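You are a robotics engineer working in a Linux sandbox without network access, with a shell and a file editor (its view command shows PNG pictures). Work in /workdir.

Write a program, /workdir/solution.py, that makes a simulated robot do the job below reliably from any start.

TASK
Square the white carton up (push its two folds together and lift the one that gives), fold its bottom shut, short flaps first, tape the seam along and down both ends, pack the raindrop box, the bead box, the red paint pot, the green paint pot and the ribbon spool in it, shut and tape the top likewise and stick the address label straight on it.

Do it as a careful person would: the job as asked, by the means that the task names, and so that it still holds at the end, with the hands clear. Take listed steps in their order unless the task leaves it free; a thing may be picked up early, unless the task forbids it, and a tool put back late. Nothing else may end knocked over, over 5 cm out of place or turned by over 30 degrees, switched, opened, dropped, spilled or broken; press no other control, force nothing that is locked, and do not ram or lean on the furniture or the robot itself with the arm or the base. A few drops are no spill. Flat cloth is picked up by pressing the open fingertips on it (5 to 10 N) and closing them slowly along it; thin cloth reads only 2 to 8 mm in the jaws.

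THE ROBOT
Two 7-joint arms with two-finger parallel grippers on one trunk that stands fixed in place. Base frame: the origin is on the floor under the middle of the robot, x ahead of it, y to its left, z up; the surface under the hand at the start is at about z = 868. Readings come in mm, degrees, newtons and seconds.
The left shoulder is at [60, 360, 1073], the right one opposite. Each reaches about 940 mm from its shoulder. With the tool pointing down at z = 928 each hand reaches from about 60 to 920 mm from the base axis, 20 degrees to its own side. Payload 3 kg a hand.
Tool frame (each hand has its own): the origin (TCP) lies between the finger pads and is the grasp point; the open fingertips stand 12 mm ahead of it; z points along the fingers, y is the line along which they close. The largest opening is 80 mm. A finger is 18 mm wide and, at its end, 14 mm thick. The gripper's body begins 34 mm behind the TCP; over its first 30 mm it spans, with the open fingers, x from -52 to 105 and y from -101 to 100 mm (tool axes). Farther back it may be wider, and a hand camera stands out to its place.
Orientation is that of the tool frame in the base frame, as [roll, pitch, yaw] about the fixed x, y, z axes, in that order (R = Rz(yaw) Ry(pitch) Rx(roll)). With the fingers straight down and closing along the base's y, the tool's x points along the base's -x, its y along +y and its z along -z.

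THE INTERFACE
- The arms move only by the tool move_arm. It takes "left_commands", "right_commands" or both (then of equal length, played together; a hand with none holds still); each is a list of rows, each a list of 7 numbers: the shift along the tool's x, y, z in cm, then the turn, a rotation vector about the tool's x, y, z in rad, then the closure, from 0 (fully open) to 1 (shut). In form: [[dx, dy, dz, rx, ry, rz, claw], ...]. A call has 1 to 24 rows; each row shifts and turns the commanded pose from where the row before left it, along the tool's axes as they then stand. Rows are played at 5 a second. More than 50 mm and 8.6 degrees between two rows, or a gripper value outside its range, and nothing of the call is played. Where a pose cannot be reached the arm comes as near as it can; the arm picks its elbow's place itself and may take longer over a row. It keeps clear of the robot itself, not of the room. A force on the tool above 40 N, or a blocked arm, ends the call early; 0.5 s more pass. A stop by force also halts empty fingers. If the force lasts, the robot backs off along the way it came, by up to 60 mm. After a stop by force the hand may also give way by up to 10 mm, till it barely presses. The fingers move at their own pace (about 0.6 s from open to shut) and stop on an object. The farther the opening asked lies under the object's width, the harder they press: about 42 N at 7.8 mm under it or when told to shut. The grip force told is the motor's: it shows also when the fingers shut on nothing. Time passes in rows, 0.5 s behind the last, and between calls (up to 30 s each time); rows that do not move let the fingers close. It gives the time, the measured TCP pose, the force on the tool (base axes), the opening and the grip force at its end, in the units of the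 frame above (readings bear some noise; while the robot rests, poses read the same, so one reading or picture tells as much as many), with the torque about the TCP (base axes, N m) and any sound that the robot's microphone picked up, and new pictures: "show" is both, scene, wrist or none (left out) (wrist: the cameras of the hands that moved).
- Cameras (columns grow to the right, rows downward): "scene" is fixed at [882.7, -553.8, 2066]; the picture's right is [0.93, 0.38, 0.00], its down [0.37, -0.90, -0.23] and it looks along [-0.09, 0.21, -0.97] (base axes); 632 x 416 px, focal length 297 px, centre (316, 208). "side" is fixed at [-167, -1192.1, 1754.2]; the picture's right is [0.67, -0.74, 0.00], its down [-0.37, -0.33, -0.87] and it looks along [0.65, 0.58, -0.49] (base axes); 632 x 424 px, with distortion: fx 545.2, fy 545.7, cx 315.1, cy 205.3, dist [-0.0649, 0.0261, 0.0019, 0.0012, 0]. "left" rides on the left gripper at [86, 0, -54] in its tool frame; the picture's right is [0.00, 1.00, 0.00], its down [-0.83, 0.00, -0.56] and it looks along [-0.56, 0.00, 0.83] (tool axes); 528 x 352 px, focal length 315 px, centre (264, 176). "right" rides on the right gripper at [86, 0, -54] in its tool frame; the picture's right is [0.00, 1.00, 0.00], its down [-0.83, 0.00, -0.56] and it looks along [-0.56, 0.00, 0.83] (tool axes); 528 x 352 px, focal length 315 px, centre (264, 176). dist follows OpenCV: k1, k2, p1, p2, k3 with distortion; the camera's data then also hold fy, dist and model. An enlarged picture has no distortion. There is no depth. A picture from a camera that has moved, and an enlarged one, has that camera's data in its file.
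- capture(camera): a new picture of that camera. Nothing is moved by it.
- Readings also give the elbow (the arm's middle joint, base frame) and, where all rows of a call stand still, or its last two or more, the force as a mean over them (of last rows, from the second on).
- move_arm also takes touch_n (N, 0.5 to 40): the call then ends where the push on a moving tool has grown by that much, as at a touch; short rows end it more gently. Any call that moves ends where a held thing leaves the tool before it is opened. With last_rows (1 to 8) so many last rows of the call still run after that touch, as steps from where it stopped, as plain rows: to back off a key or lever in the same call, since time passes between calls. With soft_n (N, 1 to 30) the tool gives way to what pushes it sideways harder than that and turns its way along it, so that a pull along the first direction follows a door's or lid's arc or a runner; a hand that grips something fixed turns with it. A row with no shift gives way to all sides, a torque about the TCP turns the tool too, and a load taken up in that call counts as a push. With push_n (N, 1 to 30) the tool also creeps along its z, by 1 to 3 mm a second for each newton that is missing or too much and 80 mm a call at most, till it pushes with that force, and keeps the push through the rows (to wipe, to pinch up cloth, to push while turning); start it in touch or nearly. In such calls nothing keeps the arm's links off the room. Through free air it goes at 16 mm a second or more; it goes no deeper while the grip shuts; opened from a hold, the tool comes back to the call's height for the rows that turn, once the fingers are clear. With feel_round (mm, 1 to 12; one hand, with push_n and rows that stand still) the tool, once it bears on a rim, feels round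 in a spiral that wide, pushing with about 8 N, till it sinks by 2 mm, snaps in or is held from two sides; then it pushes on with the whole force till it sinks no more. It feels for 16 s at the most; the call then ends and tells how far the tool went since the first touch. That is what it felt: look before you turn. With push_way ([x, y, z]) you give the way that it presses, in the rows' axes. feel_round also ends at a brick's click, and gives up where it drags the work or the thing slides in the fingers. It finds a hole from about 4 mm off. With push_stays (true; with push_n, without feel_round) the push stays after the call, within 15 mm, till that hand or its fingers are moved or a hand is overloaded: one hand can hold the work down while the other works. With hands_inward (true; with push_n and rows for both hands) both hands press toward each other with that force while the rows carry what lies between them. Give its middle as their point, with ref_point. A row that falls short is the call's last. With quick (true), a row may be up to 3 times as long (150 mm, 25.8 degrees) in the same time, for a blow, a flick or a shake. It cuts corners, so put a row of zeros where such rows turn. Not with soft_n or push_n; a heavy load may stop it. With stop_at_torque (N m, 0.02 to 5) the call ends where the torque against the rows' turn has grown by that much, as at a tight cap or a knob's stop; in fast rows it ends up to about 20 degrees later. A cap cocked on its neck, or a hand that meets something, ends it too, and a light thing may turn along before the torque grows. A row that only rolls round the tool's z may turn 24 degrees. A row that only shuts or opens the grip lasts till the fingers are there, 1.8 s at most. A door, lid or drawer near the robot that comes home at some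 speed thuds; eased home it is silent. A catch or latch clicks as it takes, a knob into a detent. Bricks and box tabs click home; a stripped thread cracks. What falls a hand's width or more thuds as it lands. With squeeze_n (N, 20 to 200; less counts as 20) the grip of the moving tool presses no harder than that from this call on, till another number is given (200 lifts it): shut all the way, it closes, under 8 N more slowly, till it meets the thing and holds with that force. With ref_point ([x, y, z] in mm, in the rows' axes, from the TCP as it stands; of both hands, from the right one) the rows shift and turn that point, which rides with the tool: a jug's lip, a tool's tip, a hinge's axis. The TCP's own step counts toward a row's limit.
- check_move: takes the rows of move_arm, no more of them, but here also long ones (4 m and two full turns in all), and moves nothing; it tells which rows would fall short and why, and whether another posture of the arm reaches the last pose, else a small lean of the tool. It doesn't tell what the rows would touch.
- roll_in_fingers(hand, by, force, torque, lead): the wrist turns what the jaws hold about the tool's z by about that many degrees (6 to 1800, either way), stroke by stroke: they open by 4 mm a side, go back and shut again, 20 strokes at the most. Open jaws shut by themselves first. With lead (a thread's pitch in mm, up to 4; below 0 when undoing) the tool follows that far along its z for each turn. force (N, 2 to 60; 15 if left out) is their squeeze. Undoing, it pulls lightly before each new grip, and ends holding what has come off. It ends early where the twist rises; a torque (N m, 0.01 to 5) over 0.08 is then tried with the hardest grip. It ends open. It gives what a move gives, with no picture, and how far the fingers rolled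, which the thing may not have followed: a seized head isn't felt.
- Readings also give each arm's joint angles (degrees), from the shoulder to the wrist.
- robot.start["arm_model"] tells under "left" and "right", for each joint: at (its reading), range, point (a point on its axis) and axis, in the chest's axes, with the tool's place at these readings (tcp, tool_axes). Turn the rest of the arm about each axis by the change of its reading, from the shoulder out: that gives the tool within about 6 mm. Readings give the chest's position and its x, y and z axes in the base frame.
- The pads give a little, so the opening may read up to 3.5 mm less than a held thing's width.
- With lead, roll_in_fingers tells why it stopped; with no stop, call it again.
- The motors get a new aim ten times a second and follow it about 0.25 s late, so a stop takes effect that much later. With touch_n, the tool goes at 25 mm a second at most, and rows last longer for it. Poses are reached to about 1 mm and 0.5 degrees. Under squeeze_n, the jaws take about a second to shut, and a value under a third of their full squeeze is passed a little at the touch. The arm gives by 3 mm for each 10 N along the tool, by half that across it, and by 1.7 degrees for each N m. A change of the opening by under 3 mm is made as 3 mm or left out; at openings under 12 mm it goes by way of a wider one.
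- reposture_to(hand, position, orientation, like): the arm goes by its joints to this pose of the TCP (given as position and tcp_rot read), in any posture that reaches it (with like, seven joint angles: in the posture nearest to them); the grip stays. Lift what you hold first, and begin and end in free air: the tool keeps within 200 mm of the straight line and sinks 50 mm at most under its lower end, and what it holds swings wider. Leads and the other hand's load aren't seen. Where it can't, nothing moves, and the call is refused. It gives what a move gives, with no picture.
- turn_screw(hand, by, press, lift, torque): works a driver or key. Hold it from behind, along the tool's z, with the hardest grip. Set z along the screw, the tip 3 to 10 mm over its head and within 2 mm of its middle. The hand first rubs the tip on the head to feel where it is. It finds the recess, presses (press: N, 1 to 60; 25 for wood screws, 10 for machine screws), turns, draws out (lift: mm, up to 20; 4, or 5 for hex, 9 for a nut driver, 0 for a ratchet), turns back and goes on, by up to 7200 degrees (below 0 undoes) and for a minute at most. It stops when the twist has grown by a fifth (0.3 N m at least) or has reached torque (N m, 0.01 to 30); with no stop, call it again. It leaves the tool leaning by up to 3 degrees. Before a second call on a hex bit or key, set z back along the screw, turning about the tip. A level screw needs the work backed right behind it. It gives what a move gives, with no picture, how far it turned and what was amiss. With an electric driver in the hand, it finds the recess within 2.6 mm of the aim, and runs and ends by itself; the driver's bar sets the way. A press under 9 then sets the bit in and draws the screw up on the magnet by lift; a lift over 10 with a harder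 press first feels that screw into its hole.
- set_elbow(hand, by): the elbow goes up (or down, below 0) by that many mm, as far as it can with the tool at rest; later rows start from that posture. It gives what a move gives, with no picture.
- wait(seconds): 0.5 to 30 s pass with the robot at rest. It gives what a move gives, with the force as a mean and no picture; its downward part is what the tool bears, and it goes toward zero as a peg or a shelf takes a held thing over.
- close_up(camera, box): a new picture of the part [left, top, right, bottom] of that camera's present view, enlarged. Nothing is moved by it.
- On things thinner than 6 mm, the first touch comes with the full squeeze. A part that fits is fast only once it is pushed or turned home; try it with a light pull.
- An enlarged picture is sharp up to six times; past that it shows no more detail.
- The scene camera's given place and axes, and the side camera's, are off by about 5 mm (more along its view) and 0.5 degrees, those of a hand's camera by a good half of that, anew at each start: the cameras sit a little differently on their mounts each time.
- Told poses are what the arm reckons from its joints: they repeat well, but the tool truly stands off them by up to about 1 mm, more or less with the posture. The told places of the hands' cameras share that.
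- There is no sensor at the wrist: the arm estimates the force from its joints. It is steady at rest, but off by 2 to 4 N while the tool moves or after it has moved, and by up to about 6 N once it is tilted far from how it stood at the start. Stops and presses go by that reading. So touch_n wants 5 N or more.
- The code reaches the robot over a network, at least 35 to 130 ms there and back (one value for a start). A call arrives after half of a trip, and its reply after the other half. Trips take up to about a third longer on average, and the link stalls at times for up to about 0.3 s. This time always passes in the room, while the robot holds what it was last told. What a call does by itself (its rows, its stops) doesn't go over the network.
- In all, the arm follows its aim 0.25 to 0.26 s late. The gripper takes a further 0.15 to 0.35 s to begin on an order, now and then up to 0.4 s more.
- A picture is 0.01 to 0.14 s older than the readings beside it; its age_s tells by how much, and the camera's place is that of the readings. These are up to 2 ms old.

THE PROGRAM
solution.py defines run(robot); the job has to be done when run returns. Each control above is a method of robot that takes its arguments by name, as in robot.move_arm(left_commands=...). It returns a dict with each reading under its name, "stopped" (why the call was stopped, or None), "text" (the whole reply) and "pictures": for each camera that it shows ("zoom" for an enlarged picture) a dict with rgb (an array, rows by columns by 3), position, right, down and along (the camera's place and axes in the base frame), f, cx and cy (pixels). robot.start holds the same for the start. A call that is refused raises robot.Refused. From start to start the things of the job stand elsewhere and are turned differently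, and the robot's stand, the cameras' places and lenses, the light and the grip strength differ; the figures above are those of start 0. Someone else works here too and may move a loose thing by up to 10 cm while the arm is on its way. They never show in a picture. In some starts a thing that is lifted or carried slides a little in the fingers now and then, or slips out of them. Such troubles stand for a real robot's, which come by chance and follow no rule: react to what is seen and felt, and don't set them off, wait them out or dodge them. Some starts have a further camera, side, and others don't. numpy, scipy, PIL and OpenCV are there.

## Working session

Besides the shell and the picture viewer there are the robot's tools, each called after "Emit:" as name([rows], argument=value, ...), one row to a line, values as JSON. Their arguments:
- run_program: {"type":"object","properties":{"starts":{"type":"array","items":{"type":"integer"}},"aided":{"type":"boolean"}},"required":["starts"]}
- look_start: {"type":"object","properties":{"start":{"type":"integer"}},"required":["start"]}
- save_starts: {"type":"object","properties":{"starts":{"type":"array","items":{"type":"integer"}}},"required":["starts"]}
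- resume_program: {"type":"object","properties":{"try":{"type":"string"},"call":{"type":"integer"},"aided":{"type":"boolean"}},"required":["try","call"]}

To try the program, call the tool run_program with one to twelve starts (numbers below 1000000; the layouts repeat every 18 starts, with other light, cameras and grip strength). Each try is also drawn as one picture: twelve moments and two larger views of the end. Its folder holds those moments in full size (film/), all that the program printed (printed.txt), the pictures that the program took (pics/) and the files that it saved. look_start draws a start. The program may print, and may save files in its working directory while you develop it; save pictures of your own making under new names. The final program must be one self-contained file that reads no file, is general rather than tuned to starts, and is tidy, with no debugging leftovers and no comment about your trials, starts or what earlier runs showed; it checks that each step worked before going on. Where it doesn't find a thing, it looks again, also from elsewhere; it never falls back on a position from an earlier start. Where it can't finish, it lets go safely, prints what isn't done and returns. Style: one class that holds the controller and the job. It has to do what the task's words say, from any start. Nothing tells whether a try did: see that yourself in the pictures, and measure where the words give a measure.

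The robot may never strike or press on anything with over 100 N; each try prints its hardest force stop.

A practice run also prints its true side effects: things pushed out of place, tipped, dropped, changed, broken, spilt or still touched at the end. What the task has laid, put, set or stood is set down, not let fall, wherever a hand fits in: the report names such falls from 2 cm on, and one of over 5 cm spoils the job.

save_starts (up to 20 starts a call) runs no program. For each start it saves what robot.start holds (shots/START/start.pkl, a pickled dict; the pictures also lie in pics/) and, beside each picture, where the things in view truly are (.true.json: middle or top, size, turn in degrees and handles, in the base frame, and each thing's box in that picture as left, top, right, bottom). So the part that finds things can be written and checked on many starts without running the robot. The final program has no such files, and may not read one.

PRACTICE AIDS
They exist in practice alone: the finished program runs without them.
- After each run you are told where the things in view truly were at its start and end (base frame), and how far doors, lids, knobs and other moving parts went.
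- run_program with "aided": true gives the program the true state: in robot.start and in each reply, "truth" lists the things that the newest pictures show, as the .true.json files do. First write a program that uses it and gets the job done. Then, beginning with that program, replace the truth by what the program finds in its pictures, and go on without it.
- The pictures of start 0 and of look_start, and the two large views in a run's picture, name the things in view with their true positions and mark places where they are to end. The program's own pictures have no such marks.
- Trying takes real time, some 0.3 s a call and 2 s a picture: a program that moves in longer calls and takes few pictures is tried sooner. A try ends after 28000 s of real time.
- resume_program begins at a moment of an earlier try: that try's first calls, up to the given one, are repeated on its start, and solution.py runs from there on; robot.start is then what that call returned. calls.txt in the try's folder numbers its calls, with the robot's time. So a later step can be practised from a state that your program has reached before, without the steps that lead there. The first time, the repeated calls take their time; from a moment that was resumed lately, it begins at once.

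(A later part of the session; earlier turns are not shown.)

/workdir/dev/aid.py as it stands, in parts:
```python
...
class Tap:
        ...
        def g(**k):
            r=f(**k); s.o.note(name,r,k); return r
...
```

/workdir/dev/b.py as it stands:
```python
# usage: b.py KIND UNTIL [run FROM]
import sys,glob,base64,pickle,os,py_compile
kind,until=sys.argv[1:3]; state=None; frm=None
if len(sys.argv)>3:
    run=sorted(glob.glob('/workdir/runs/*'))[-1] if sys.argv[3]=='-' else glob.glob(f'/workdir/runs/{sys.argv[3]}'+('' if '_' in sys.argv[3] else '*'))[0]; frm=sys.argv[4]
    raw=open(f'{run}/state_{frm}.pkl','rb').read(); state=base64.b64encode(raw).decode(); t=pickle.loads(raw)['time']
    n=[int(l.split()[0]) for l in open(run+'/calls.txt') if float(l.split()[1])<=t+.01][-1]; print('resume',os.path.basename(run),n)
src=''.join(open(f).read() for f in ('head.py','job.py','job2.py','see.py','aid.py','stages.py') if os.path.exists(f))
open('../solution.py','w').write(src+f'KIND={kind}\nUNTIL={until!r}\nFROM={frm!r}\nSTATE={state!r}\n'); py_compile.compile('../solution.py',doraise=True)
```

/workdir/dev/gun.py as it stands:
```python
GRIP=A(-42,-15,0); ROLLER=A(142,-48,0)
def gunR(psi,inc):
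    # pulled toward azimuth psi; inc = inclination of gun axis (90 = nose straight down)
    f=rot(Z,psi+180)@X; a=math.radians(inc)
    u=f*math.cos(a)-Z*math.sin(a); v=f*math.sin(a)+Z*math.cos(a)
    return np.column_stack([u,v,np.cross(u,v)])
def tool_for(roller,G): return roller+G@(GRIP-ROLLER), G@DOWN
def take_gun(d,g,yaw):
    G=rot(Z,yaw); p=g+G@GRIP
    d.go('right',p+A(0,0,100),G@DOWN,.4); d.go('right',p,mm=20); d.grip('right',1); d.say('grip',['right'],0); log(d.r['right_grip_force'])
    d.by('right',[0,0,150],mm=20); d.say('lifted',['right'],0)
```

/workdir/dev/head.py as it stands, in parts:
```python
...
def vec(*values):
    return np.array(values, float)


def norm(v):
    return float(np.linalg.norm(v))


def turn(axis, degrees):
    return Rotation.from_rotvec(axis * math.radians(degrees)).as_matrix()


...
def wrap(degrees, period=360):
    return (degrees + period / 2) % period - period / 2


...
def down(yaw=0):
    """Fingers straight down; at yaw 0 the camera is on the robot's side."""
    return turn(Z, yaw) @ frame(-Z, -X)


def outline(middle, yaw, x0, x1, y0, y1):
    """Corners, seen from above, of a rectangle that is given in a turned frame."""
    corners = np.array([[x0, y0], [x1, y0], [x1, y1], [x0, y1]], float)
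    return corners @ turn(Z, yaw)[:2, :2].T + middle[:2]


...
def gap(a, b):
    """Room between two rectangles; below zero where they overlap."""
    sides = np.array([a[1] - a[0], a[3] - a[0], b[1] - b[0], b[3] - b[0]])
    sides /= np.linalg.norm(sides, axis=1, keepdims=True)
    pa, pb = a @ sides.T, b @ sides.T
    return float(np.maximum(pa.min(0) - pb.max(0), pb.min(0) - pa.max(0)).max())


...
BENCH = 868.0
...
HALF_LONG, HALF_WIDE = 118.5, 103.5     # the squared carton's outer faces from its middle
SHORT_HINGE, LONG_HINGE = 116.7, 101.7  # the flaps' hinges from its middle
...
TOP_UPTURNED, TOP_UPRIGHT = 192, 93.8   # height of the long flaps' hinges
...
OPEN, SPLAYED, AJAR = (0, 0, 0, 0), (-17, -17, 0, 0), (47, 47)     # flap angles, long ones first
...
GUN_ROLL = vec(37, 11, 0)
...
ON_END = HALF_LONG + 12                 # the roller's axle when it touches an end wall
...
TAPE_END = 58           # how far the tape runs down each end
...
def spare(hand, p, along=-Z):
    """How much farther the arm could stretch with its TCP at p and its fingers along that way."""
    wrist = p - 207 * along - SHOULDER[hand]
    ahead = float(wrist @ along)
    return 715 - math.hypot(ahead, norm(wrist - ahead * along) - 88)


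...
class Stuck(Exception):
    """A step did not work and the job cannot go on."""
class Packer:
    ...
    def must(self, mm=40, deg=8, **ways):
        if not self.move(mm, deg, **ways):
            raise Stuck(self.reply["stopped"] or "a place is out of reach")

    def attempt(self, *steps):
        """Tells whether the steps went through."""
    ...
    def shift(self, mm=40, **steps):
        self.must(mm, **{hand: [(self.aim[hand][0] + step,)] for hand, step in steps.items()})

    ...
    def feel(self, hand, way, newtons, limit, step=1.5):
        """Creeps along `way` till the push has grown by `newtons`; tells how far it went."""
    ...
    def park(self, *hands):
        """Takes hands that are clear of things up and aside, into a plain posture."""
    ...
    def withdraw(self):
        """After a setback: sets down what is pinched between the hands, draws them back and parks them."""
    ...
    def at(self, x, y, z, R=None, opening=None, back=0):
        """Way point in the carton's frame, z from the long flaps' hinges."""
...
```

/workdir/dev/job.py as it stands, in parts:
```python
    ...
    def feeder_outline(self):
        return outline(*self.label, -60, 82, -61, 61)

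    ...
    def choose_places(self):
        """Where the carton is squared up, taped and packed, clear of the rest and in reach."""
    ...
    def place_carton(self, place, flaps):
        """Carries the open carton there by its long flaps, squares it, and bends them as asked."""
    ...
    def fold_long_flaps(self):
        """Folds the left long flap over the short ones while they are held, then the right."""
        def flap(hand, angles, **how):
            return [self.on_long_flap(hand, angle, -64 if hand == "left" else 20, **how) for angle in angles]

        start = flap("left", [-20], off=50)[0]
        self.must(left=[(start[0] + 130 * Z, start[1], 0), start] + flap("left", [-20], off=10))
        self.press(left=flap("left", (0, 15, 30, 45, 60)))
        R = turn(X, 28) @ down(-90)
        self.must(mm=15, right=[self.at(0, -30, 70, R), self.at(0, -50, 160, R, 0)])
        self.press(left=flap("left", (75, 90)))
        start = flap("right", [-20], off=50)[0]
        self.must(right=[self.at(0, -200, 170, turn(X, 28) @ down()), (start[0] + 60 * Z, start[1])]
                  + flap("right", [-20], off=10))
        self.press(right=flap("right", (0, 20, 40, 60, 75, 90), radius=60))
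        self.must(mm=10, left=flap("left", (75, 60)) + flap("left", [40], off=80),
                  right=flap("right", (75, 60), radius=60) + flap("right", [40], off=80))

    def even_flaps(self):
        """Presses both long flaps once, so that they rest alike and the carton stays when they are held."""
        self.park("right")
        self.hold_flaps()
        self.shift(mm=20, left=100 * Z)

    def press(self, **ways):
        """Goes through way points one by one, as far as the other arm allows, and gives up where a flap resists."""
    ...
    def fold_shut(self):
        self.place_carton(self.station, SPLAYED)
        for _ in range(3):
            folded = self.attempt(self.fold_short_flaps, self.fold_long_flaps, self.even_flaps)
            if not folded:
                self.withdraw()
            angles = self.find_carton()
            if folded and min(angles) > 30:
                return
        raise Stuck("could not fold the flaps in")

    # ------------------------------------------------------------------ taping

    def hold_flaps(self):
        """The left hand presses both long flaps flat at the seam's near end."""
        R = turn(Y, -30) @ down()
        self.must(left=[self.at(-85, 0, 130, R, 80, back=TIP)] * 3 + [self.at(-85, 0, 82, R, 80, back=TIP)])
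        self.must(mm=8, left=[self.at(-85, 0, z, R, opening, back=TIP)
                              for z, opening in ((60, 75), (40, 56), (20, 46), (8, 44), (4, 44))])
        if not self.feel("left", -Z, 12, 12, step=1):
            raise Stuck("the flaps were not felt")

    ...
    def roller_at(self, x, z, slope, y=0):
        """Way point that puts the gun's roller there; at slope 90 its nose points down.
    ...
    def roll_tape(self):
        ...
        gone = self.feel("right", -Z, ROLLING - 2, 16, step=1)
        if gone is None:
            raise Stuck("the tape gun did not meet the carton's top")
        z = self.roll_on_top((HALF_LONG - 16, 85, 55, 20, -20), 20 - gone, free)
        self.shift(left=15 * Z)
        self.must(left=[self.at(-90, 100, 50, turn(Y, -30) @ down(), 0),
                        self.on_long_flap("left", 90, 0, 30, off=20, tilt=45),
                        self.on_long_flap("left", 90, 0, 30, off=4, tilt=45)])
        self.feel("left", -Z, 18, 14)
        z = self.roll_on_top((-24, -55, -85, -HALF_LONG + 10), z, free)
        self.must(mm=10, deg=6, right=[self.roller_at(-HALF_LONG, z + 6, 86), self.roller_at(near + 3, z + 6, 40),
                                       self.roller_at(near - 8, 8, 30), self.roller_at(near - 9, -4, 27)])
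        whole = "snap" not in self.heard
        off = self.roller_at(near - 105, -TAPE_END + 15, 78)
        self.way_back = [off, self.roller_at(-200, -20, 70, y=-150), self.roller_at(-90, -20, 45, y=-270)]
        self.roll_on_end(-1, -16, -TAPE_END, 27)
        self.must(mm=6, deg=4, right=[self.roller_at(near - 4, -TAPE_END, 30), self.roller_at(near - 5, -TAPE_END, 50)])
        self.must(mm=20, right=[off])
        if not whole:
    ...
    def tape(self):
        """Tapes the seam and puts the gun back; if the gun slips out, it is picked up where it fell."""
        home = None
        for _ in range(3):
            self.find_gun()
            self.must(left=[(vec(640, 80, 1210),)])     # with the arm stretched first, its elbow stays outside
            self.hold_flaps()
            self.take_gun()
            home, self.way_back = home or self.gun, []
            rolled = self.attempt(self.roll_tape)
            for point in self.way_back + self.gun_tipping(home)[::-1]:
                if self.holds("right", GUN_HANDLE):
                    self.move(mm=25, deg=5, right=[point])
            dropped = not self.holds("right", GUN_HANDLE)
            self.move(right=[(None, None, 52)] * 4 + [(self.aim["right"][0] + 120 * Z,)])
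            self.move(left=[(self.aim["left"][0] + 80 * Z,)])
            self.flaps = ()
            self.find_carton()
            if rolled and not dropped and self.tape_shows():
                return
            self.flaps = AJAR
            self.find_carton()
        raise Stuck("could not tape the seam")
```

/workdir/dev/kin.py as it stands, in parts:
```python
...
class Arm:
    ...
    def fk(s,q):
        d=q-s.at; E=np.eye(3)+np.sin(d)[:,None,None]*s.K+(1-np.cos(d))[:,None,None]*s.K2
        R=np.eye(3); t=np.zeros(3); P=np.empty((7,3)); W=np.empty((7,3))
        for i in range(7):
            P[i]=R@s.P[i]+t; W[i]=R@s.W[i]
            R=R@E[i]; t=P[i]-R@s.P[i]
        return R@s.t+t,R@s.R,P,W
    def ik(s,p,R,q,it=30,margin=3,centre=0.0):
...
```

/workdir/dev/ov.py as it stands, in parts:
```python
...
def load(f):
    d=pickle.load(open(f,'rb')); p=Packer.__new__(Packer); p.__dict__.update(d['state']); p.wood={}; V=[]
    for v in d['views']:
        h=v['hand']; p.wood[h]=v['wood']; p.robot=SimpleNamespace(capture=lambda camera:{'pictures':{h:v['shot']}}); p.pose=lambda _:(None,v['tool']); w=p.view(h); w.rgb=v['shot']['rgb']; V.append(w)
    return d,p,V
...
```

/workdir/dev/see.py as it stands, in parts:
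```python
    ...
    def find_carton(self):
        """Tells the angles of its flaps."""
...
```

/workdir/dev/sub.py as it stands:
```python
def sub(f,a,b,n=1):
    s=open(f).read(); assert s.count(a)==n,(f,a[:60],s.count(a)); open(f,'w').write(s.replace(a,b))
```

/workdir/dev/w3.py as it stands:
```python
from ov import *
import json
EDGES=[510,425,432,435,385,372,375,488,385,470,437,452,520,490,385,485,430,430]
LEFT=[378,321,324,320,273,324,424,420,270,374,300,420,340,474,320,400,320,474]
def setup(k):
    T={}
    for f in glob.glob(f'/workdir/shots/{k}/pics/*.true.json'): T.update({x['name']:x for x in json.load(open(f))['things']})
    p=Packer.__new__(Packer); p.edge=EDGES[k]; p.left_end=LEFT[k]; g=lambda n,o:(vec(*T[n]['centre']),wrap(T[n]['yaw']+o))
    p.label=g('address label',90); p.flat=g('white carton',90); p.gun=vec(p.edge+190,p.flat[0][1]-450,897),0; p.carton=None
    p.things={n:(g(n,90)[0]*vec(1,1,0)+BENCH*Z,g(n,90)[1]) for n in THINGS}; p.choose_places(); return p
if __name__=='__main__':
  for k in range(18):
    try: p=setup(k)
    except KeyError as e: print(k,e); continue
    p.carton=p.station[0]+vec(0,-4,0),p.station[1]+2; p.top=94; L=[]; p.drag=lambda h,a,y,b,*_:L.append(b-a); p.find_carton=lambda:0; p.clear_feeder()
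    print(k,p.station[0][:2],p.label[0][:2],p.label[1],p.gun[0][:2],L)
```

```bash
cd /workdir/dev; cat kin.py; head -20 ov.py; cat > w5.py <<'EOF'
from w3 import *
ROLL=[-600,-630,-700,-640,-670,-640,-560,-570,-705,-590,-630,-555,-680,-535,-675,-545,-765,-505]
for k in range(18):
    p=setup(k); p.gun=vec(p.edge+185,ROLL[k]-11,897),10; p.choose_places(); middle,yaw=p.station; feeder=p.feeder_outline(); roll=p.gun[0]+turn(Z,10)@GUN_ROLL
    behind_gun = outline(vec(p.edge + 385, roll[1]), 0, 0, 200, -300, 150)
    body = outline(middle, yaw, -HALF_LONG, HALF_LONG, -HALF_WIDE, HALF_WIDE)
    T=[body[:, 0].min() - p.edge + 10,gap(body, feeder) - 20,gap(outline(middle, yaw, 0, 200, -35, 35), feeder) - 10,gap(outline(middle, yaw, 100, 260, -280, 0), behind_gun),body[:, 1].min() - roll[1] - 260,spare("left", middle + turn(Z, yaw) @ vec(40, LONG_HINGE, 300)) - 10,middle[0] - 520, 652 - middle[0]]
    h=middle+turn(Z,yaw)@X*-388
    print(k,middle[:2],round(yaw,1),np.array(T).astype(int),round(math.hypot(h[0]-60,h[1]+360)))
EOF
python3 b.py Dev label; python3 w5.py
```

```text
from lib import *
class Arm:
    def __init__(s,start,h):
        m=start['arm_model'][h]; s.h=h
        s.c=A(*start['chest position']); s.at=np.radians(m['at']); s.lo,s.hi=np.radians(m['range']).T
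        s.P=np.array(m['point'])+s.c; s.W=np.array([unit(a) for a in m['axis']]); s.t=A(*m['tcp'])+s.c
        s.R=Rot.from_matrix(np.array(m['tool_axes']).T).as_matrix()
        s.K=np.array([[[0,-w[2],w[1]],[w[2],0,-w[0]],[-w[1],w[0],0]] for w in s.W]); s.K2=s.K@s.K
    def fk(s,q):
        d=q-s.at; E=np.eye(3)+np.sin(d)[:,None,None]*s.K+(1-np.cos(d))[:,None,None]*s.K2
        R=np.eye(3); t=np.zeros(3); P=np.empty((7,3)); W=np.empty((7,3))
        for i in range(7):
            P[i]=R@s.P[i]+t; W[i]=R@s.W[i]
            R=R@E[i]; t=P[i]-R@s.P[i]
        return R@s.t+t,R@s.R,P,W
    def ik(s,p,R,q,it=30,margin=3,centre=0.0):
        q=q.copy(); lo=s.lo+math.radians(margin); hi=s.hi-math.radians(margin)
        for k in range(it):
            t,M,P,W=s.fk(q)
            e=np.r_[(p-t)/300,Rot.from_matrix(R@M.T).as_rotvec()]
            if np.abs(e).max()<5e-4 and (k>2 or not centre): break
            J=np.vstack([np.cross(W,t-P).T/300,W.T])
            free=np.ones(7)
            for _ in range(3):
                Jf=J*free; G=Jf.T@np.linalg.inv(Jf@Jf.T+2e-4*np.eye(6)); dq=G@e
                if centre and k<3:
                    u=(q-(lo+hi)/2)/(hi-lo)*2; dq=dq+(np.eye(7)-G@Jf)@(-centre*u**5*free)
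                bad=((q+dq<lo)&(dq<0)|(q+dq>hi)&(dq>0))&(free>0)&((q<=lo+1e-3)|(q>=hi-1e-3))
                if not bad.any(): break
                free[bad]=0
            q=np.clip(q+dq*min(1,.3/(np.abs(dq).max()+1e-9)),lo,hi)
        t,M,P,W=s.fk(q)
        return q,np.linalg.norm(p-t),math.degrees(Rot.from_matrix(R@M.T).magnitude())
    def margin(s,q): return np.degrees(np.minimum(q-s.lo,s.hi-q))
    def sols(s,p,R,n=40,seed=0):
        rng=np.random.default_rng(seed); out=[]
        for i in range(n):
            q,e,a=s.ik(p,R,s.lo+(s.hi-s.lo)*rng.uniform(.1,.9,7),60)
            if e<1 and a<.5: out.append(q)
        return out
    def follow(s,q,poses,centre=.15):
        p,R=s.fk(q)[:2]; qs=[q]; worst=0
        for p1,R1 in poses:
            rv=Rot.from_matrix(R.T@R1).as_rotvec(); k=max(1,int(max(np.linalg.norm(p1-p)/30,np.linalg.norm(rv)/.12))+1)
            for j in range(1,k+1):
                q,e,a=s.ik(p+(p1-p)*j/k,R@Rot.from_rotvec(rv*j/k).as_matrix(),q,centre=centre); worst=max(worst,e+3*a); qs.append(q)
            p,R=p1,R1
        return np.array(qs),worst
if __name__=='__main__':
    st=pickle.load(open('../shots/8/start.pkl','rb')); a=Arm(st,'right')
    for q in ([45.9,-21.8,-54.9,111.0,-125.5,-8.0,-56.2],[-14.6,19.2,-19.3,110.1,72.7,119.3,0.4]): print(a.fk(np.radians(q))[0],a.fk(np.radians(q))[2][[2,3]])
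    for q4 in (6,20,27,60,150,165,174):
        q=a.at.copy(); q[3]=math.radians(q4); P=a.fk(q)[2]; print(q4,np.linalg.norm(P[4]-P[0]))
    exec(open('gun.py').read())
    G=rot(Z,10); p=A(569,-716,897)+G@GRIP
    qs,w=a.follow(a.at,[(p+A(0,0,100),G@DOWN),(p,G@DOWN),(p+A(0,0,150),G@DOWN),(A(500,-600,1150),G@DOWN),tool_for(A(680,-430,960),gunR(180,45))]); print(np.degrees(qs[-1]),w)
import pickle,glob,sys,time
exec(open('head.py').read()+open('job.py').read()+open('job2.py').read()+open('see.py').read())
np.set_printoptions(precision=1,suppress=True,linewidth=200)
def load(f):
    d=pickle.load(open(f,'rb')); p=Packer.__new__(Packer); p.__dict__.update(d['state']); p.wood={}; V=[]
    for v in d['views']:
        h=v['hand']; p.wood[h]=v['wood']; p.robot=SimpleNamespace(capture=lambda camera:{'pictures':{h:v['shot']}}); p.pose=lambda _:(None,v['tool']); w=p.view(h); w.rgb=v['shot']['rgb']; V.append(w)
    return d,p,V
def overlay(V,solids,col=None):
    I=[]
    for v in V:
        im=v.rgb.copy() if col is None else (v.rgb*.5+shade(v,col)[...,None]*vec(0,120,0)).astype(np.uint8)
        for s in solids: cv2.polylines(im,[cv2.convexHull((project(v,s)*16).astype(np.int32))],True,(255,0,0),1,cv2.LINE_AA,4)
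        I.append(im[...,::-1])
    return np.hstack(I)
if __name__=='__main__':
  kind=sys.argv[1]; E=[]
  for f in sorted(sum((glob.glob(f'/workdir/runs/{r}*/v*_{kind}*.pkl') for r in sys.argv[2:]),[])):
    d,p,V=load(f); c,yaw=d['true']; t=time.time(); per=360
    if c is None: continue
0 [ 642. -115.] 6.8 [ 12  28  35  76 101  11 122  10] 280
1 [ 574. -195.] 10.4 [23 23 73 36 45 24 54 78] 163
2 [ 582. -180.] 10.2 [ 25  36  49 119 130  27  62  70] 179
3 [ 566. -235.] 9.6 [ 6 66  3  7 16  5 46 86] 137
4 [ 546. -225.] 12.0 [ 33  29  28  49  52  27  26 106] 120
5 [ 546. -200.] 13.0 [ 45  25  55  43  46  44  26 106] 130Traceback (most recent call last):
  File "/workdir/dev/w5.py", line 4, in <module>
    p=setup(k); p.gun=vec(p.edge+185,ROLL[k]-11,897),10; p.choose_places(); middle,yaw=p.station; feeder=p.feeder_outline(); roll=p.gun[0]+turn(Z,10)@GUN_ROLL
  File "/workdir/dev/w3.py", line 9, in setup
    p.label=g('address label',90); p.flat=g('white carton',90); p.gun=vec(p.edge+190,p.flat[0][1]-450,897),0; p.carton=None
                                          ~^^^^^^^^^^^^^^^^^^^
  File "/workdir/dev/w3.py", line 8, in <lambda>
    p=Packer.__new__(Packer); p.edge=EDGES[k]; p.left_end=LEFT[k]; g=lambda n,o:(vec(*T[n]['centre']),wrap(T[n]['yaw']+o))
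                                                                                      ~^^^
KeyError: 'white carton'
```

```bash
cd /workdir/dev; python3 - <<'EOF'
from sub import sub
sub('w3.py',"p.flat=g('white carton',90);","t=T['white carton inside']; yaw=wrap(t['yaw']+90); p.flat=vec(*t['top'][:2],BENCH)+turn(Z,yaw)@X*40,yaw;")
EOF
python3 w5.py; cat > g5.py <<'EOF'
import kin,pickle
from w3 import *
arm=kin.Arm(pickle.load(open('/workdir/shots/8/start.pkl','rb')),'right')
def seg(p,a,b):
    t=np.clip((p-a)@(b-a)/((b-a)@(b-a)),0,1); return norm(p-a-t*(b-a))
p=setup(1)
def ev(x,y,yaw):
    p.carton=vec(x,y,BENCH),yaw; o=[]
    for top,q0 in ((TOP_UPTURNED,[-52,-24,25,151,57,140,-30]),(TOP_UPRIGHT,[-54,-12,32,156,52,124,-41])):
        p.top=top; q=np.radians(q0); r=[]
        for w in (p.roller_at(-ON_END-9,-4,27),p.roller_at(-ON_END-105,-43,78)):
            q,e,a=arm.ik(w[0],w[1],q); t0,M,J,_=arm.fk(q); h=t0+M@vec(108,0,29)
            r.append((np.degrees(q[3]),seg(h,J[3],J[4]),math.hypot(h[0]-60,h[1]+360)))
        r=np.array(r); w=p.roller_at(ON_END+10,-TAPE_END,90); o.append((r[:,0].max(),r[:,1].min(),r[:,2].min(),spare('right',w[0],w[1][:,2])))
    o=np.array(o); return o[:,0].max(),o[:,1].min(),o[:,2].min(),o[:,3].min()
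for x,y in ((574,-195),(570,-205),(558,-235),(546,-225),(546,-200),(560,-200),(580,-235),(546,-160),(642,-115)):
    print(x,y,[ (yaw,*np.array(ev(x,y,yaw)).astype(int).tolist()) for yaw in (2,6,10,14)])
EOF
python3 g5.py
```

```text
0 [ 642. -115.] 6.8 [ 12  28  35  76 101  11 122  10] 280
1 [ 574. -195.] 10.4 [23 23 73 36 45 24 54 78] 163
2 [ 582. -180.] 10.2 [ 25  36  49 119 130  27  62  70] 179
3 [ 566. -235.] 9.6 [ 6 66  3  7 16  5 46 86] 137
4 [ 546. -225.] 12.0 [ 33  29  28  49  52  27  26 106] 120
5 [ 546. -200.] 13.0 [ 45  25  55  43  46  44  26 106] 130
6 [ 546. -135.] 15.6 [ 39  79  75  36  27  84  26 106] 165
7 [ 630. -120.] 7.8 [ 20  20  87  44  65  19 110  22] 264
8 [ 530. -265.] 12.0 [ 17   8  68  47  47  12  10 122] 92
9 [ 602. -175.] 8.4 [ 9 82 11 12 29 13 82 50] 204
10 [ 590. -170.] 9.8 [28 35 94 58 71 26 70 62] 193
11 [ 602. -130.] 10.2 [25 35 89 26 35 39 82 50] 227
12 [ 646. -115.] 6.4 [  6  44  26 155 182   7 126   6] 284
13 [ 634. -110.] 7.8 [ 22  60 127  18  40  21 114  18] 274
14 [ 546. -200.] 13.0 [ 32  48  33  80  81  44  26 106] 130
15 [ 626. -120.] 8.2 [ 18  15  58  20  39  23 106  26] 259
16 [ 566. -230.] 9.8 [ 11  59   8 135 146   8  46  86] 139
17 [586. -85.] 13.6 [26 25 82 30 25 78 66 66] 237
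574 -195 [(2, 166, 140, 196, 107), (6, 161, 135, 178, 94), (10, 157, 131, 164, 81), (14, 153, 129, 155, 69)]
570 -205 [(2, 166, 136, 186, 110), (6, 161, 132, 168, 97), (10, 157, 129, 155, 85), (14, 153, 126, 147, 73)]
558 -235 [(2, 165, 126, 156, 119), (6, 161, 123, 140, 107), (10, 156, 122, 129, 95), (14, 152, 121, 126, 83)]
546 -225 [(2, 168, 121, 155, 132), (6, 163, 119, 137, 120), (10, 159, 119, 124, 108), (14, 155, 118, 117, 96)]
546 -200 [(2, 170, 125, 176, 135), (6, 165, 121, 155, 122), (10, 161, 120, 139, 109), (14, 157, 120, 128, 97)]
560 -200 [(2, 167, 132, 184, 121), (6, 163, 128, 165, 108), (10, 159, 126, 150, 95), (14, 155, 124, 140, 83)]
580 -235 [(2, 162, 135, 172, 98), (6, 158, 132, 158, 85), (10, 153, 129, 150, 73), (14, 149, 125, 147, 62)]
546 -160 [(2, 171, 86, 210, 136), (6, 168, 129, 188, 122), (10, 164, 125, 168, 109), (14, 159, 123, 152, 96)]
642 -115 [(2, 156, 187, 301, 38), (6, 153, 179, 283, 24), (10, 150, 172, 267, 11), (14, 146, 166, 255, -1)]
```

```bash
cd /workdir/dev; grep -h "take_gun.repos\|roll_tape R" ../runs/077_start19/log.txt | cut -d'|' -f1 | tr -s ' ' | cut -c1-120 | head -12; echo; for r in ../runs/06[2-9]_* ../runs/07[0-6]_*; do s=$(grep -h "^edge" $r/log.txt | tr -s ' ' | cut -c1-70); n=$(grep -h "roll_tape.roll_on_end R\[ *[23]" $r/log.txt | cut -d'|' -f1 | tr -s ' ' | sed 's/.*roll_on_end//' | tr '\n' ' ' | sed 's/heard=[a-z, ]*//g'); [ -n "$n" ] && echo $(basename $r) $n | cut -c1-170; done; grep -h "STOP" ../runs/07[4-6]_*/log.txt | cut -d'|' -f1 | tr -s ' ' | grep "roll_tape\| tape" | cut -c1-200
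```

```text
491 take_gun.reposture R[ 545 -638 1125] F[0 0 0] w80 q[-36 1 7 107 -2 73 -40] e[ 141 -406 1386] 
503 attempt.roll_tape R[ 446 -495 1032] F[ 2 -3 -6] w22 q[-39 23 3 107 32 124 -12] e[ 219 -483 1331] 
508 attempt.roll_tape R[ 678 -179 1267] F[ 0 -2 -2] w22 q[-18 25 18 89 90 106 50] e[ 265 -400 1324] 
510 attempt.roll_tape R[ 735 -169 1182] F[ 1 -1 -3] w22 q[-16 38 19 82 88 100 63] e[ 313 -407 1274] 
523 attempt.roll_tape R[ 689 -177 1262] F[ 3 -4 -4] w22 q[-20 25 21 90 90 102 63] e[ 263 -404 1325] 
558 attempt.roll_tape R[ 285 -243 1178] F[ 1 0 -4] w22 q[-29 -28 6 157 64 131 -18] e[ -6 -311 1389] 
558 attempt.roll_tape R[ 281 -244 1165] F[ 0 -1 -4] w22 q[-29 -28 6 158 62 130 -22] e[ -2 -314 1390] 
572 attempt.roll_tape R[ 340 -234 1160] F[ 0 -1 -4] w22 q[-30 -17 11 152 70 127 0] e[ 51 -336 1399] 
574 attempt.roll_tape R[ 326 -236 1200] F[ 2 -3 -2] w22 q[-31 -28 8 158 79 129 36] e[ -2 -307 1389] heard=snap 
1168 take_gun.reposture R[ 544 -640 1125] F[0 0 1] w80 q[-36 2 7 107 -2 73 -41] e[ 141 -407 1386] 
1180 attempt.roll_tape R[ 446 -496 1032] F[ 1 -2 -4] w22 q[-38 23 2 107 32 123 -12] e[ 219 -482 1331] 
1185 attempt.roll_tape R[ 683 -169 1168] F[ 3 -2 -3] w22 q[-17 33 18 90 84 106 42] e[ 297 -406 1293] 

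062_start8 R[ 275 -348 1112] F[-7 0 -3] w24 R[ 272 -339 1014] F[-7 1 -4] w24
063_start4 R[ 305 -287 1112] F[-8 1 -2] w24
064_start0 R[ 371 -160 1120] F[ 1 1 -7] w22 STOP stopped in row 9 (right hand): the force on the tool passed its limit at 42 N (t
064_start1 R[ 294 -250 1143] F[ 0 1 -2] w22 STOP stopped in row 7 (right hand): the force on the tool passed its limit at 41 N (t
064_start17 R[ 328 -156 1111] F[-5 -5 2] w24 R[ 328 -148 1014] F[-6 -5 1] w23
065_start1 R[ 294 -251 1165] F[-9 -1 4] w22 R[ 293 -250 1160] F[-18 -2 14] w22 R[ 293 -250 1155] F[-21 -6 19] w22 R[ 292 -250 1148] F[-25 -9 22] w23 R[ 292 -250 1140] F[-
066_start1 R[ 288 -253 1155] F[ 0 2 -2] w22 R[ 294 -251 1155] F[-7 -1 -2] w22 R[ 295 -250 1148] F[-9 -1 1] w22 R[ 296 -250 1141] F[-8 -1 3] w22 R[ 297 -250 1134] F[-10 -1
068_start18 R[ 364 -164 1154] F[ 4 4 -6] w22 R[ 375 -161 1114] F[-7 4 -3] w22 R[ 360 -148 1055] F[ 4 4 -7] w22 R[ 373 -146 1014] F[-7 2 -4] w23
068_start20 R[ 302 -256 1154] F[ 0 0 -3] w22 R[ 314 -254 1112] F[-7 0 -3] w23 R[ 304 -259 1057] F[-2 -1 -4] w22 R[ 313 -257 1016] F[-9 -1 -2] w23
068_start21 R[ 273 -288 1156] F[-1 -1 -4] w22 R[ 283 -285 1114] F[-10 -1 1] w23 R[ 275 -286 1058] F[ 0 0 -3] w22 R[ 287 -283 1017] F[-8 -2 -2] w23
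071_start20 R[ 297 -268 1154] F[-2 0 -3] w22 R[ 305 -265 1112] F[-10 -2 1] w23
071_start21 R[ 276 -297 1155] F[ 0 1 -3] w22 R[ 288 -295 1114] F[-9 -1 0] w23 R[ 272 -286 1056] F[ 0 0 -3] w22 R[ 288 -282 1014] F[-9 -3 -2] w23
071_start22 R[ 281 -307 1155] F[-1 0 -4] w22 R[ 298 -303 1114] F[-10 -3 -2] w23 R[ 285 -295 1057] F[-2 0 -4] w23 R[ 300 -291 1015] F[-9 -1 -2] w24
071_start24 R[ 267 -193 1154] F[-6 3 -1] w22 R[ 279 -189 1112] F[-15 1 3] w22
072_start19 R[ 288 -246 1159] F[-12 -8 10] w22 R[ 296 -244 1127] F[ 2 -3 -5] w22 STOP stopped in row 6 (right hand): the force on the tool passed its limit at 41 N (t R[ 
072_start20 R[ 298 -261 1153] F[-5 -1 -3] w22 R[ 312 -257 1112] F[-8 -1 -1] w23 R[ 301 -245 1058] F[-1 -1 -4] w22 R[ 310 -242 1016] F[-9 -3 -1] w23
072_start21 R[ 273 -291 1155] F[ 0 -1 -4] w22 R[ 284 -288 1114] F[-9 -2 -2] w22 R[ 272 -282 1057] F[ 0 0 -4] w22 R[ 284 -280 1015] F[-8 -2 -1] w23
072_start22 R[ 269 -282 1154] F[-1 0 -5] w22 R[ 284 -278 1113] F[-8 -1 -2] w23 R[ 281 -292 1057] F[-2 -1 -3] w22 R[ 296 -288 1016] F[-7 -2 -2] w24
072_start23 R[ 263 -270 1156] F[-3 1 -2] w22 R[ 276 -265 1115] F[-12 -2 2] w23
072_start24 R[ 273 -195 1154] F[-5 5 0] w22 R[ 284 -191 1113] F[-16 1 3] w22 R[ 274 -198 1056] F[-6 3 -1] w22 R[ 286 -194 1014] F[-18 0 3] w22
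073_start23 R[ 246 -273 1155] F[-2 0 -4] w22 R[ 266 -268 1114] F[-11 -2 0] w23 R[ 262 -268 1057] F[-2 0 -2] w22 R[ 279 -262 1015] F[-11 -2 0] w22
073_start25 R[ 329 -177 1154] F[-1 0 0] w22 R[ 345 -174 1114] F[-12 -3 3] w22 R[ 332 -167 1056] F[-1 -1 0] w22 R[ 348 -164 1014] F[-12 -4 3] w22
073_start27 R[ 314 -228 1155] F[ 1 -2 -4] w22 R[ 333 -224 1114] F[-7 -4 -1] w23 R[ 313 -225 1056] F[ 2 -3 -4] w22 R[ 333 -221 1015] F[-7 -4 -2] w23
073_start28 R[ 280 -243 1154] F[ 0 -2 -3] w22 R[ 302 -238 1113] F[-10 -1 -1] w23
073_start29 R[ 331 -181 1155] F[ 0 -2 -6] w22 R[ 351 -177 1113] F[-7 -1 -4] w23 R[ 331 -184 1058] F[ 1 -1 -7] w22 R[ 352 -179 1016] F[-6 -4 -2] w23
073_start30 R[ 357 -140 1154] F[-1 2 0] w22 R[ 373 -137 1112] F[-8 1 2] w23 R[ 354 -143 1057] F[-1 2 0] w22 R[ 376 -139 1016] F[-10 2 2] w23
075_start19 R[ 290 -272 1154] F[-1 -2 -3] w22 q[-13 -21 -11 154 54 126 -23] e[ 16 -366 1397] R[ 308 -268 1113] F[-13 -6 1] w22 q[-11 -12 -10 152 53 123 -29] e[ 66 -376 13
075_start27 R[ 321 -251 1155] F[ 1 -2 -4] w22 q[-17 -17 -2 150 60 126 -23] e[ 44 -358 1399] R[ 343 -246 1114] F[-7 -4 -2] w24 q[-15 -8 -1 148 59 121 -27] e[ 91 -370 1398]
075_start29 R[ 344 -211 1153] F[ 0 -3 -5] w22 q[-26 -15 13 148 68 124 -22] e[ 61 -339 1399] R[ 365 -206 1113] F[-5 -4 -3] w23 q[-25 -6 15 146 66 119 -26] e[ 107 -358 1396
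075_start33 R[ 342 -198 1156] F[-2 3 -4] w23 q[-13 -17 3 150 70 120 -20] e[ 47 -352 1399] R[ 363 -192 1114] F[-7 2 -3] w24 q[-12 -8 4 148 69 116 -25] e[ 95 -361 1398] R[ 
075_start34 R[ 279 -328 1156] F[-1 0 -1] w23 q[-24 -15 -7 147 43 135 -30] e[ 50 -367 1399] R[ 299 -320 1114] F[-8 -3 1] w24 q[-22 -8 -6 146 43 130 -34] e[ 90 -381 1398]
075_start36 R[ 362 -170 1155] F[ 0 -1 -4] w22 q[-13 -15 7 149 76 116 -20] e[ 54 -348 1399] R[ 385 -166 1113] F[-9 -2 0] w24 q[-12 -6 8 146 74 112 -24] e[ 106 -358 1396]
571 attempt.roll_tape L[ 550 -174 1081] F[0 3 3] w0 q[-15 40 68 109 -23 16 65] e[ 299 347 1295] heard=rip STOP stopped in row 11 (right hand): the held thing left the tool; the commanded pose 
1206 attempt.roll_tape R[ 695 -199 1095] F[ 0 -1 -3] w22 q[ -2 42 -4 83 90 119 49] e[ 335 -379 1248] STOP stopped in row 7 (left hand): the force on the tool passed its limit at 40 N (th 
1285 attempt.roll_tape R[ 684 -195 1122] F[ 2 -3 0] w22 q[ 1 40 -8 85 93 122 48] e[ 326 -368 1263] STOP stopped in row 6 (left hand): the force on the tool passed its limit at 51 N (th 
1364 attempt.roll_tape R[ 676 -198 1137] F[ 1 -3 -3] w22 q[ 4 38 -13 86 94 125 47] e[ 319 -361 1271] STOP stopped in row 4 (left hand): the force on the tool passed its limit at 63 N (th 
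```

```bash
cd /workdir/dev; ls ../runs/075_start32 | tail -30; cat pv.py; tail -5 ../runs/075_start32/log.txt | cut -c1-200; grep -n "NOTE" ../runs/075_start32/log.txt | cut -c1-200
```

```text
v006_redpaintpot.pkl
v007_greenpaintpot.pkl
v008_ribbonspool.pkl
v009_greenpaintpot.pkl
v010_beadbox.pkl
v011_ribbonspool.pkl
v012_raindropbox.pkl
v013_raindropbox.pkl
v014_raindropbox.pkl
v015_redpaintpot.pkl
v016_redpaintpot.pkl
v017_redpaintpot.pkl
v018_redpaintpot.pkl
v019_redpaintpot.pkl
v020_flat.pkl
v021_flat.pkl
v022_stayed.pkl
v023_carton.pkl
v024_carton.pkl
v025_carton.pkl
v026_carton.pkl
v027_gun.pkl
v028_gun.pkl
v029_stayed.pkl
v030_carton.pkl
v031_carton.pkl
v032_gun.pkl
v033_gun.pkl
v034_gun.pkl
v035_gun.pkl
# pv.py run file... : sheet of the recorded hand views
import sys,glob,pickle,cv2,numpy as np
from types import SimpleNamespace
I=[]
for a in sys.argv[2:]:
  for f in sorted(glob.glob(f'/workdir/runs/{sys.argv[1]}*/{a}.pkl')):
    for v in pickle.load(open(f,'rb'))['views']:
        im=v['shot']['rgb'][...,::-1].copy(); cv2.putText(im,f[14:-4],(3,345),0,.45,(0,255,255),1); I.append(im)
while len(I)%3: I.append(I[0]*0)
cv2.imwrite('/workdir/pics/s.png',np.vstack([np.hstack(I[i:i+3]) for i in range(0,len(I),3)]))
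606 search.look R[ 510 -711 1236] F[-2  0  1] w80 | C[ 546 -152 1014] y-169 t90 bb90 rb90 lb90 fb90 lw90
SEE gun 1 None None
608 search.look R[ 505 -657 1237] F[-2  0  0] w80 | C[ 546 -152 1014] y-169 t90 bb90 rb90 lb90 fb90 lw90
SEE gun 1 None None
STUCK tape could not find the tape gun
53:NOTE moved red paint pot [65.  2.  0.] to [601. -42. 890.] tilt 0 hands [660 116]
55:NOTE moved red paint pot [11.  1.  0.] to [612. -41. 890.] tilt 0 hands [663 123]
57:NOTE moved red paint pot [20.  1.  0.] to [632. -40. 890.] tilt 0 hands [670 111]
274:NOTE setback the flaps were not felt
373:NOTE moved red tape gun [ 55. -26. -30.] to [ 635. -259. 1188.] tilt 76 hands [161 102]
375:NOTE setback stopped in row 11 (right hand): the held thing left the tool; the commanded pose is now the measured one
376:NOTE moved red tape gun [14.  2. -9.] to [ 649. -257. 1179.] tilt 70 hands [162 118]
```

```bash
cd /workdir/dev; sed -n 368,384p ../runs/075_start32/log.txt | tr -s ' ' | cut -c1-220; python3 pv.py 075_start32 'v028*' 'v030*' 'v031*' 'v034*'
```

```text
563 roll_tape.roll_on_top R[ 666 -232 1263] F[2 9 2] w22 q[ -9 22 0 93 95 116 64] e[ 255 -392 1333] heard=rip | C[ 546 -152 1014] y-169 t90 bb90 rb90 lb90 fb90 lw90
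564 roll_tape.roll_on_top R[ 636 -238 1263] F[0 8 2] w22 q[-10 17 0 100 94 117 61] e[ 232 -391 1349] heard=rip | C[ 546 -152 1014] y-169 t90 bb90 rb90 lb90 fb90 lw90
566 roll_tape.roll_on_top R[ 602 -245 1263] F[1 8 4] w22 q[-11 12 -1 107 92 118 59] e[ 205 -389 1364] heard=rip | C[ 546 -152 1014] y-169 t90 bb90 rb90 lb90 fb90 lw90
567 roll_tape.roll_on_top R[ 563 -253 1263] F[2 8 2] w22 q[-12 6 -1 115 90 120 57] e[ 173 -387 1378] heard=rip | C[ 546 -152 1014] y-169 t90 bb90 rb90 lb90 fb90 lw90
568 attempt.roll_tape L[ 479 -267 1079] F[0 3 2] w52 q[ 21 35 50 86 -57 57 69] e[ 248 218 1299] | C[ 546 -151 1014] y-169 t90 bb90 rb90 lb90 fb90 lw90
NOTE moved red tape gun [ 55. -26. -30.] to [ 635. -259. 1188.] tilt 76 hands [161 102]
571 attempt.roll_tape L[ 550 -174 1081] F[0 3 3] w0 q[-15 40 68 109 -23 16 65] e[ 299 347 1295] heard=rip STOP stopped in row 11 (right hand): the held thing left the tool; the commanded pose | C[ 546 -152 1014] y-169 t9
NOTE setback stopped in row 11 (right hand): the held thing left the tool; the commanded pose is now the measured one
NOTE moved red tape gun [14. 2. -9.] to [ 649. -257. 1179.] tilt 70 hands [162 118]
574 tape R[ 564 -256 1383] F[ 0 7 -4] w52 heard=snap | C[ 546 -152 1014] y-169 t90 bb90 rb90 lb90 fb90 lw90
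575 tape L[ 550 -175 1159] F[1 1 1] w0 | C[ 546 -152 1014] y-169 t90 bb90 rb90 lb90 fb90 lw90
579 search.park L[ 381 478 1235] F[ 2 2 -1] w0 R[ 381 -480 1230] F[-4 2 1] w52 | C[ 546 -152 1014] y-169 t90 bb90 rb90 lb90 fb90 lw90
585 search.park L[ 380 480 1229] F[1 1 0] w0 q[-13 -38 -4 131 -3 87 -17] e[ -72 335 1371] | C[ 546 -152 1014] y-169 t90 bb90 rb90 lb90 fb90 lw90
589 search.look L[ 415 -71 1271] F[0 2 2] w79 R[ 413 -434 1272] F[-2 1 0] w80 | C[ 546 -152 1014] y-169 t90 bb90 rb90 lb90 fb90 lw90
592 search.park L[ 379 480 1230] F[1 1 2] w79 R[ 381 -480 1231] F[-2 1 0] w80 | C[ 546 -152 1014] y-169 t90 bb90 rb90 lb90 fb90 lw90
SEE carton 2 [-1.8 -1.7 0.6] (array([ 563.6, -253.5]), 11.6)
SKEW 0.1 [] C[ 546 -152 1014] y-169 t90 bb90 rb90 lb90 fb90 lw90
```

View /workdir/pics/s.png

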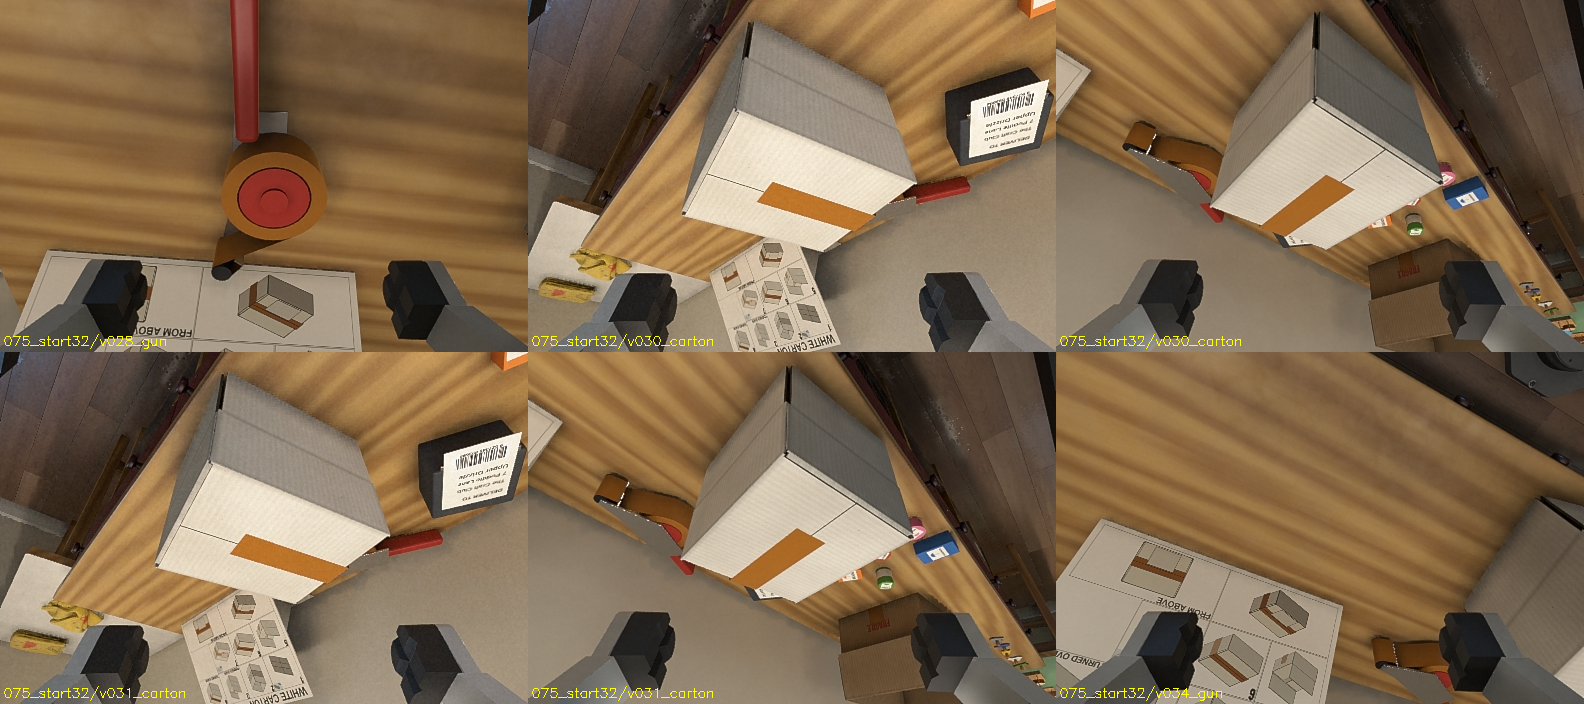

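```bash
cd /workdir/dev; cp head.py job.py job2.py see.py aid.py bak/; python3 - <<'EOF'
from sub import sub
sub('job.py','''        if not self.feel("left", -Z, 12, 12, step=1):''','''        if not self.feel("left", -Z, 12, 18, step=1):''')
sub('job.py','''        self.place_carton(self.station, SPLAYED)
        for _ in range(3):
            folded = self.attempt(self.fold_short_flaps, self.fold_long_flaps, self.even_flaps)
            if not folded:
                self.withdraw()
            angles = self.find_carton()
            if folded and min(angles) > 30:
                return
        raise Stuck("could not fold the flaps in")
''','''        self.place_carton(self.station, SPLAYED)
        steps = self.fold_short_flaps, self.fold_long_flaps
        for _ in range(3):
            if not self.attempt(*steps):
                self.withdraw()
            left, right = self.find_carton()[:2]
            if min(left, right) > 30:
                self.even_flaps()
                return
            if left > 30:
                steps = (self.fold_long_flaps,)
        raise Stuck("could not fold the flaps in")
''')
sub('job.py','''        self.park("right")
        self.hold_flaps()
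        self.shift(mm=20, left=100 * Z)
''','''        self.hold_flaps()
        self.shift(mm=20, left=100 * Z)
        self.find_carton()
''')
sub('job.py','''        R = turn(X, 28) @ down(-90)
        self.must(mm=15, right=[self.at(0, -30, 70, R), self.at(0, -50, 160, R, 0)])
''','''        if self.aim["right"][0][2] < self.at(0, 0, 60)[2]:
            R = turn(X, 28) @ down(-90)
            self.must(mm=15, right=[self.at(0, -30, 70, R), self.at(0, -50, 160, R, 0)])
''')
sub('job.py','''            self.must(left=[(vec(640, 80, 1210),)])     # with the arm stretched first, its elbow stays outside
            self.hold_flaps()
''','''            self.hold_flaps()
''')
sub('job.py','''        R = turn(Y, -30) @ down()
        self.must(left=[self.at(-85, 0, 130,''','''        R = turn(Y, -30) @ down()
        self.must(left=[(vec(640, 80, 1210),)])     # with the arm stretched first, its elbow stays outside
        self.must(left=[self.at(-85, 0, 130,''')
sub('job.py','''        self.feel("left", -Z, 18, 14)
''','''        self.feel("left", -Z, 18, 14)
        self.reply = self.robot.set_elbow(hand="right", by=100)     # turns the shoulder's housing off the handle
''')
EOF
python3 b.py Dev label; grep -n "def even_flaps" -A8 job.py
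```

```text
472:    def even_flaps(self):
473-        """Presses both long flaps once, so that they rest alike and the carton stays when they are held."""
474-        self.hold_flaps()
475-        self.shift(mm=20, left=100 * Z)
476-        self.find_carton()
477-
478-    def press(self, **ways):
479-        """Goes through way points one by one, as far as the other arm allows, and gives up where a flap resists."""
480-        (hand, way), = ways.items()
```

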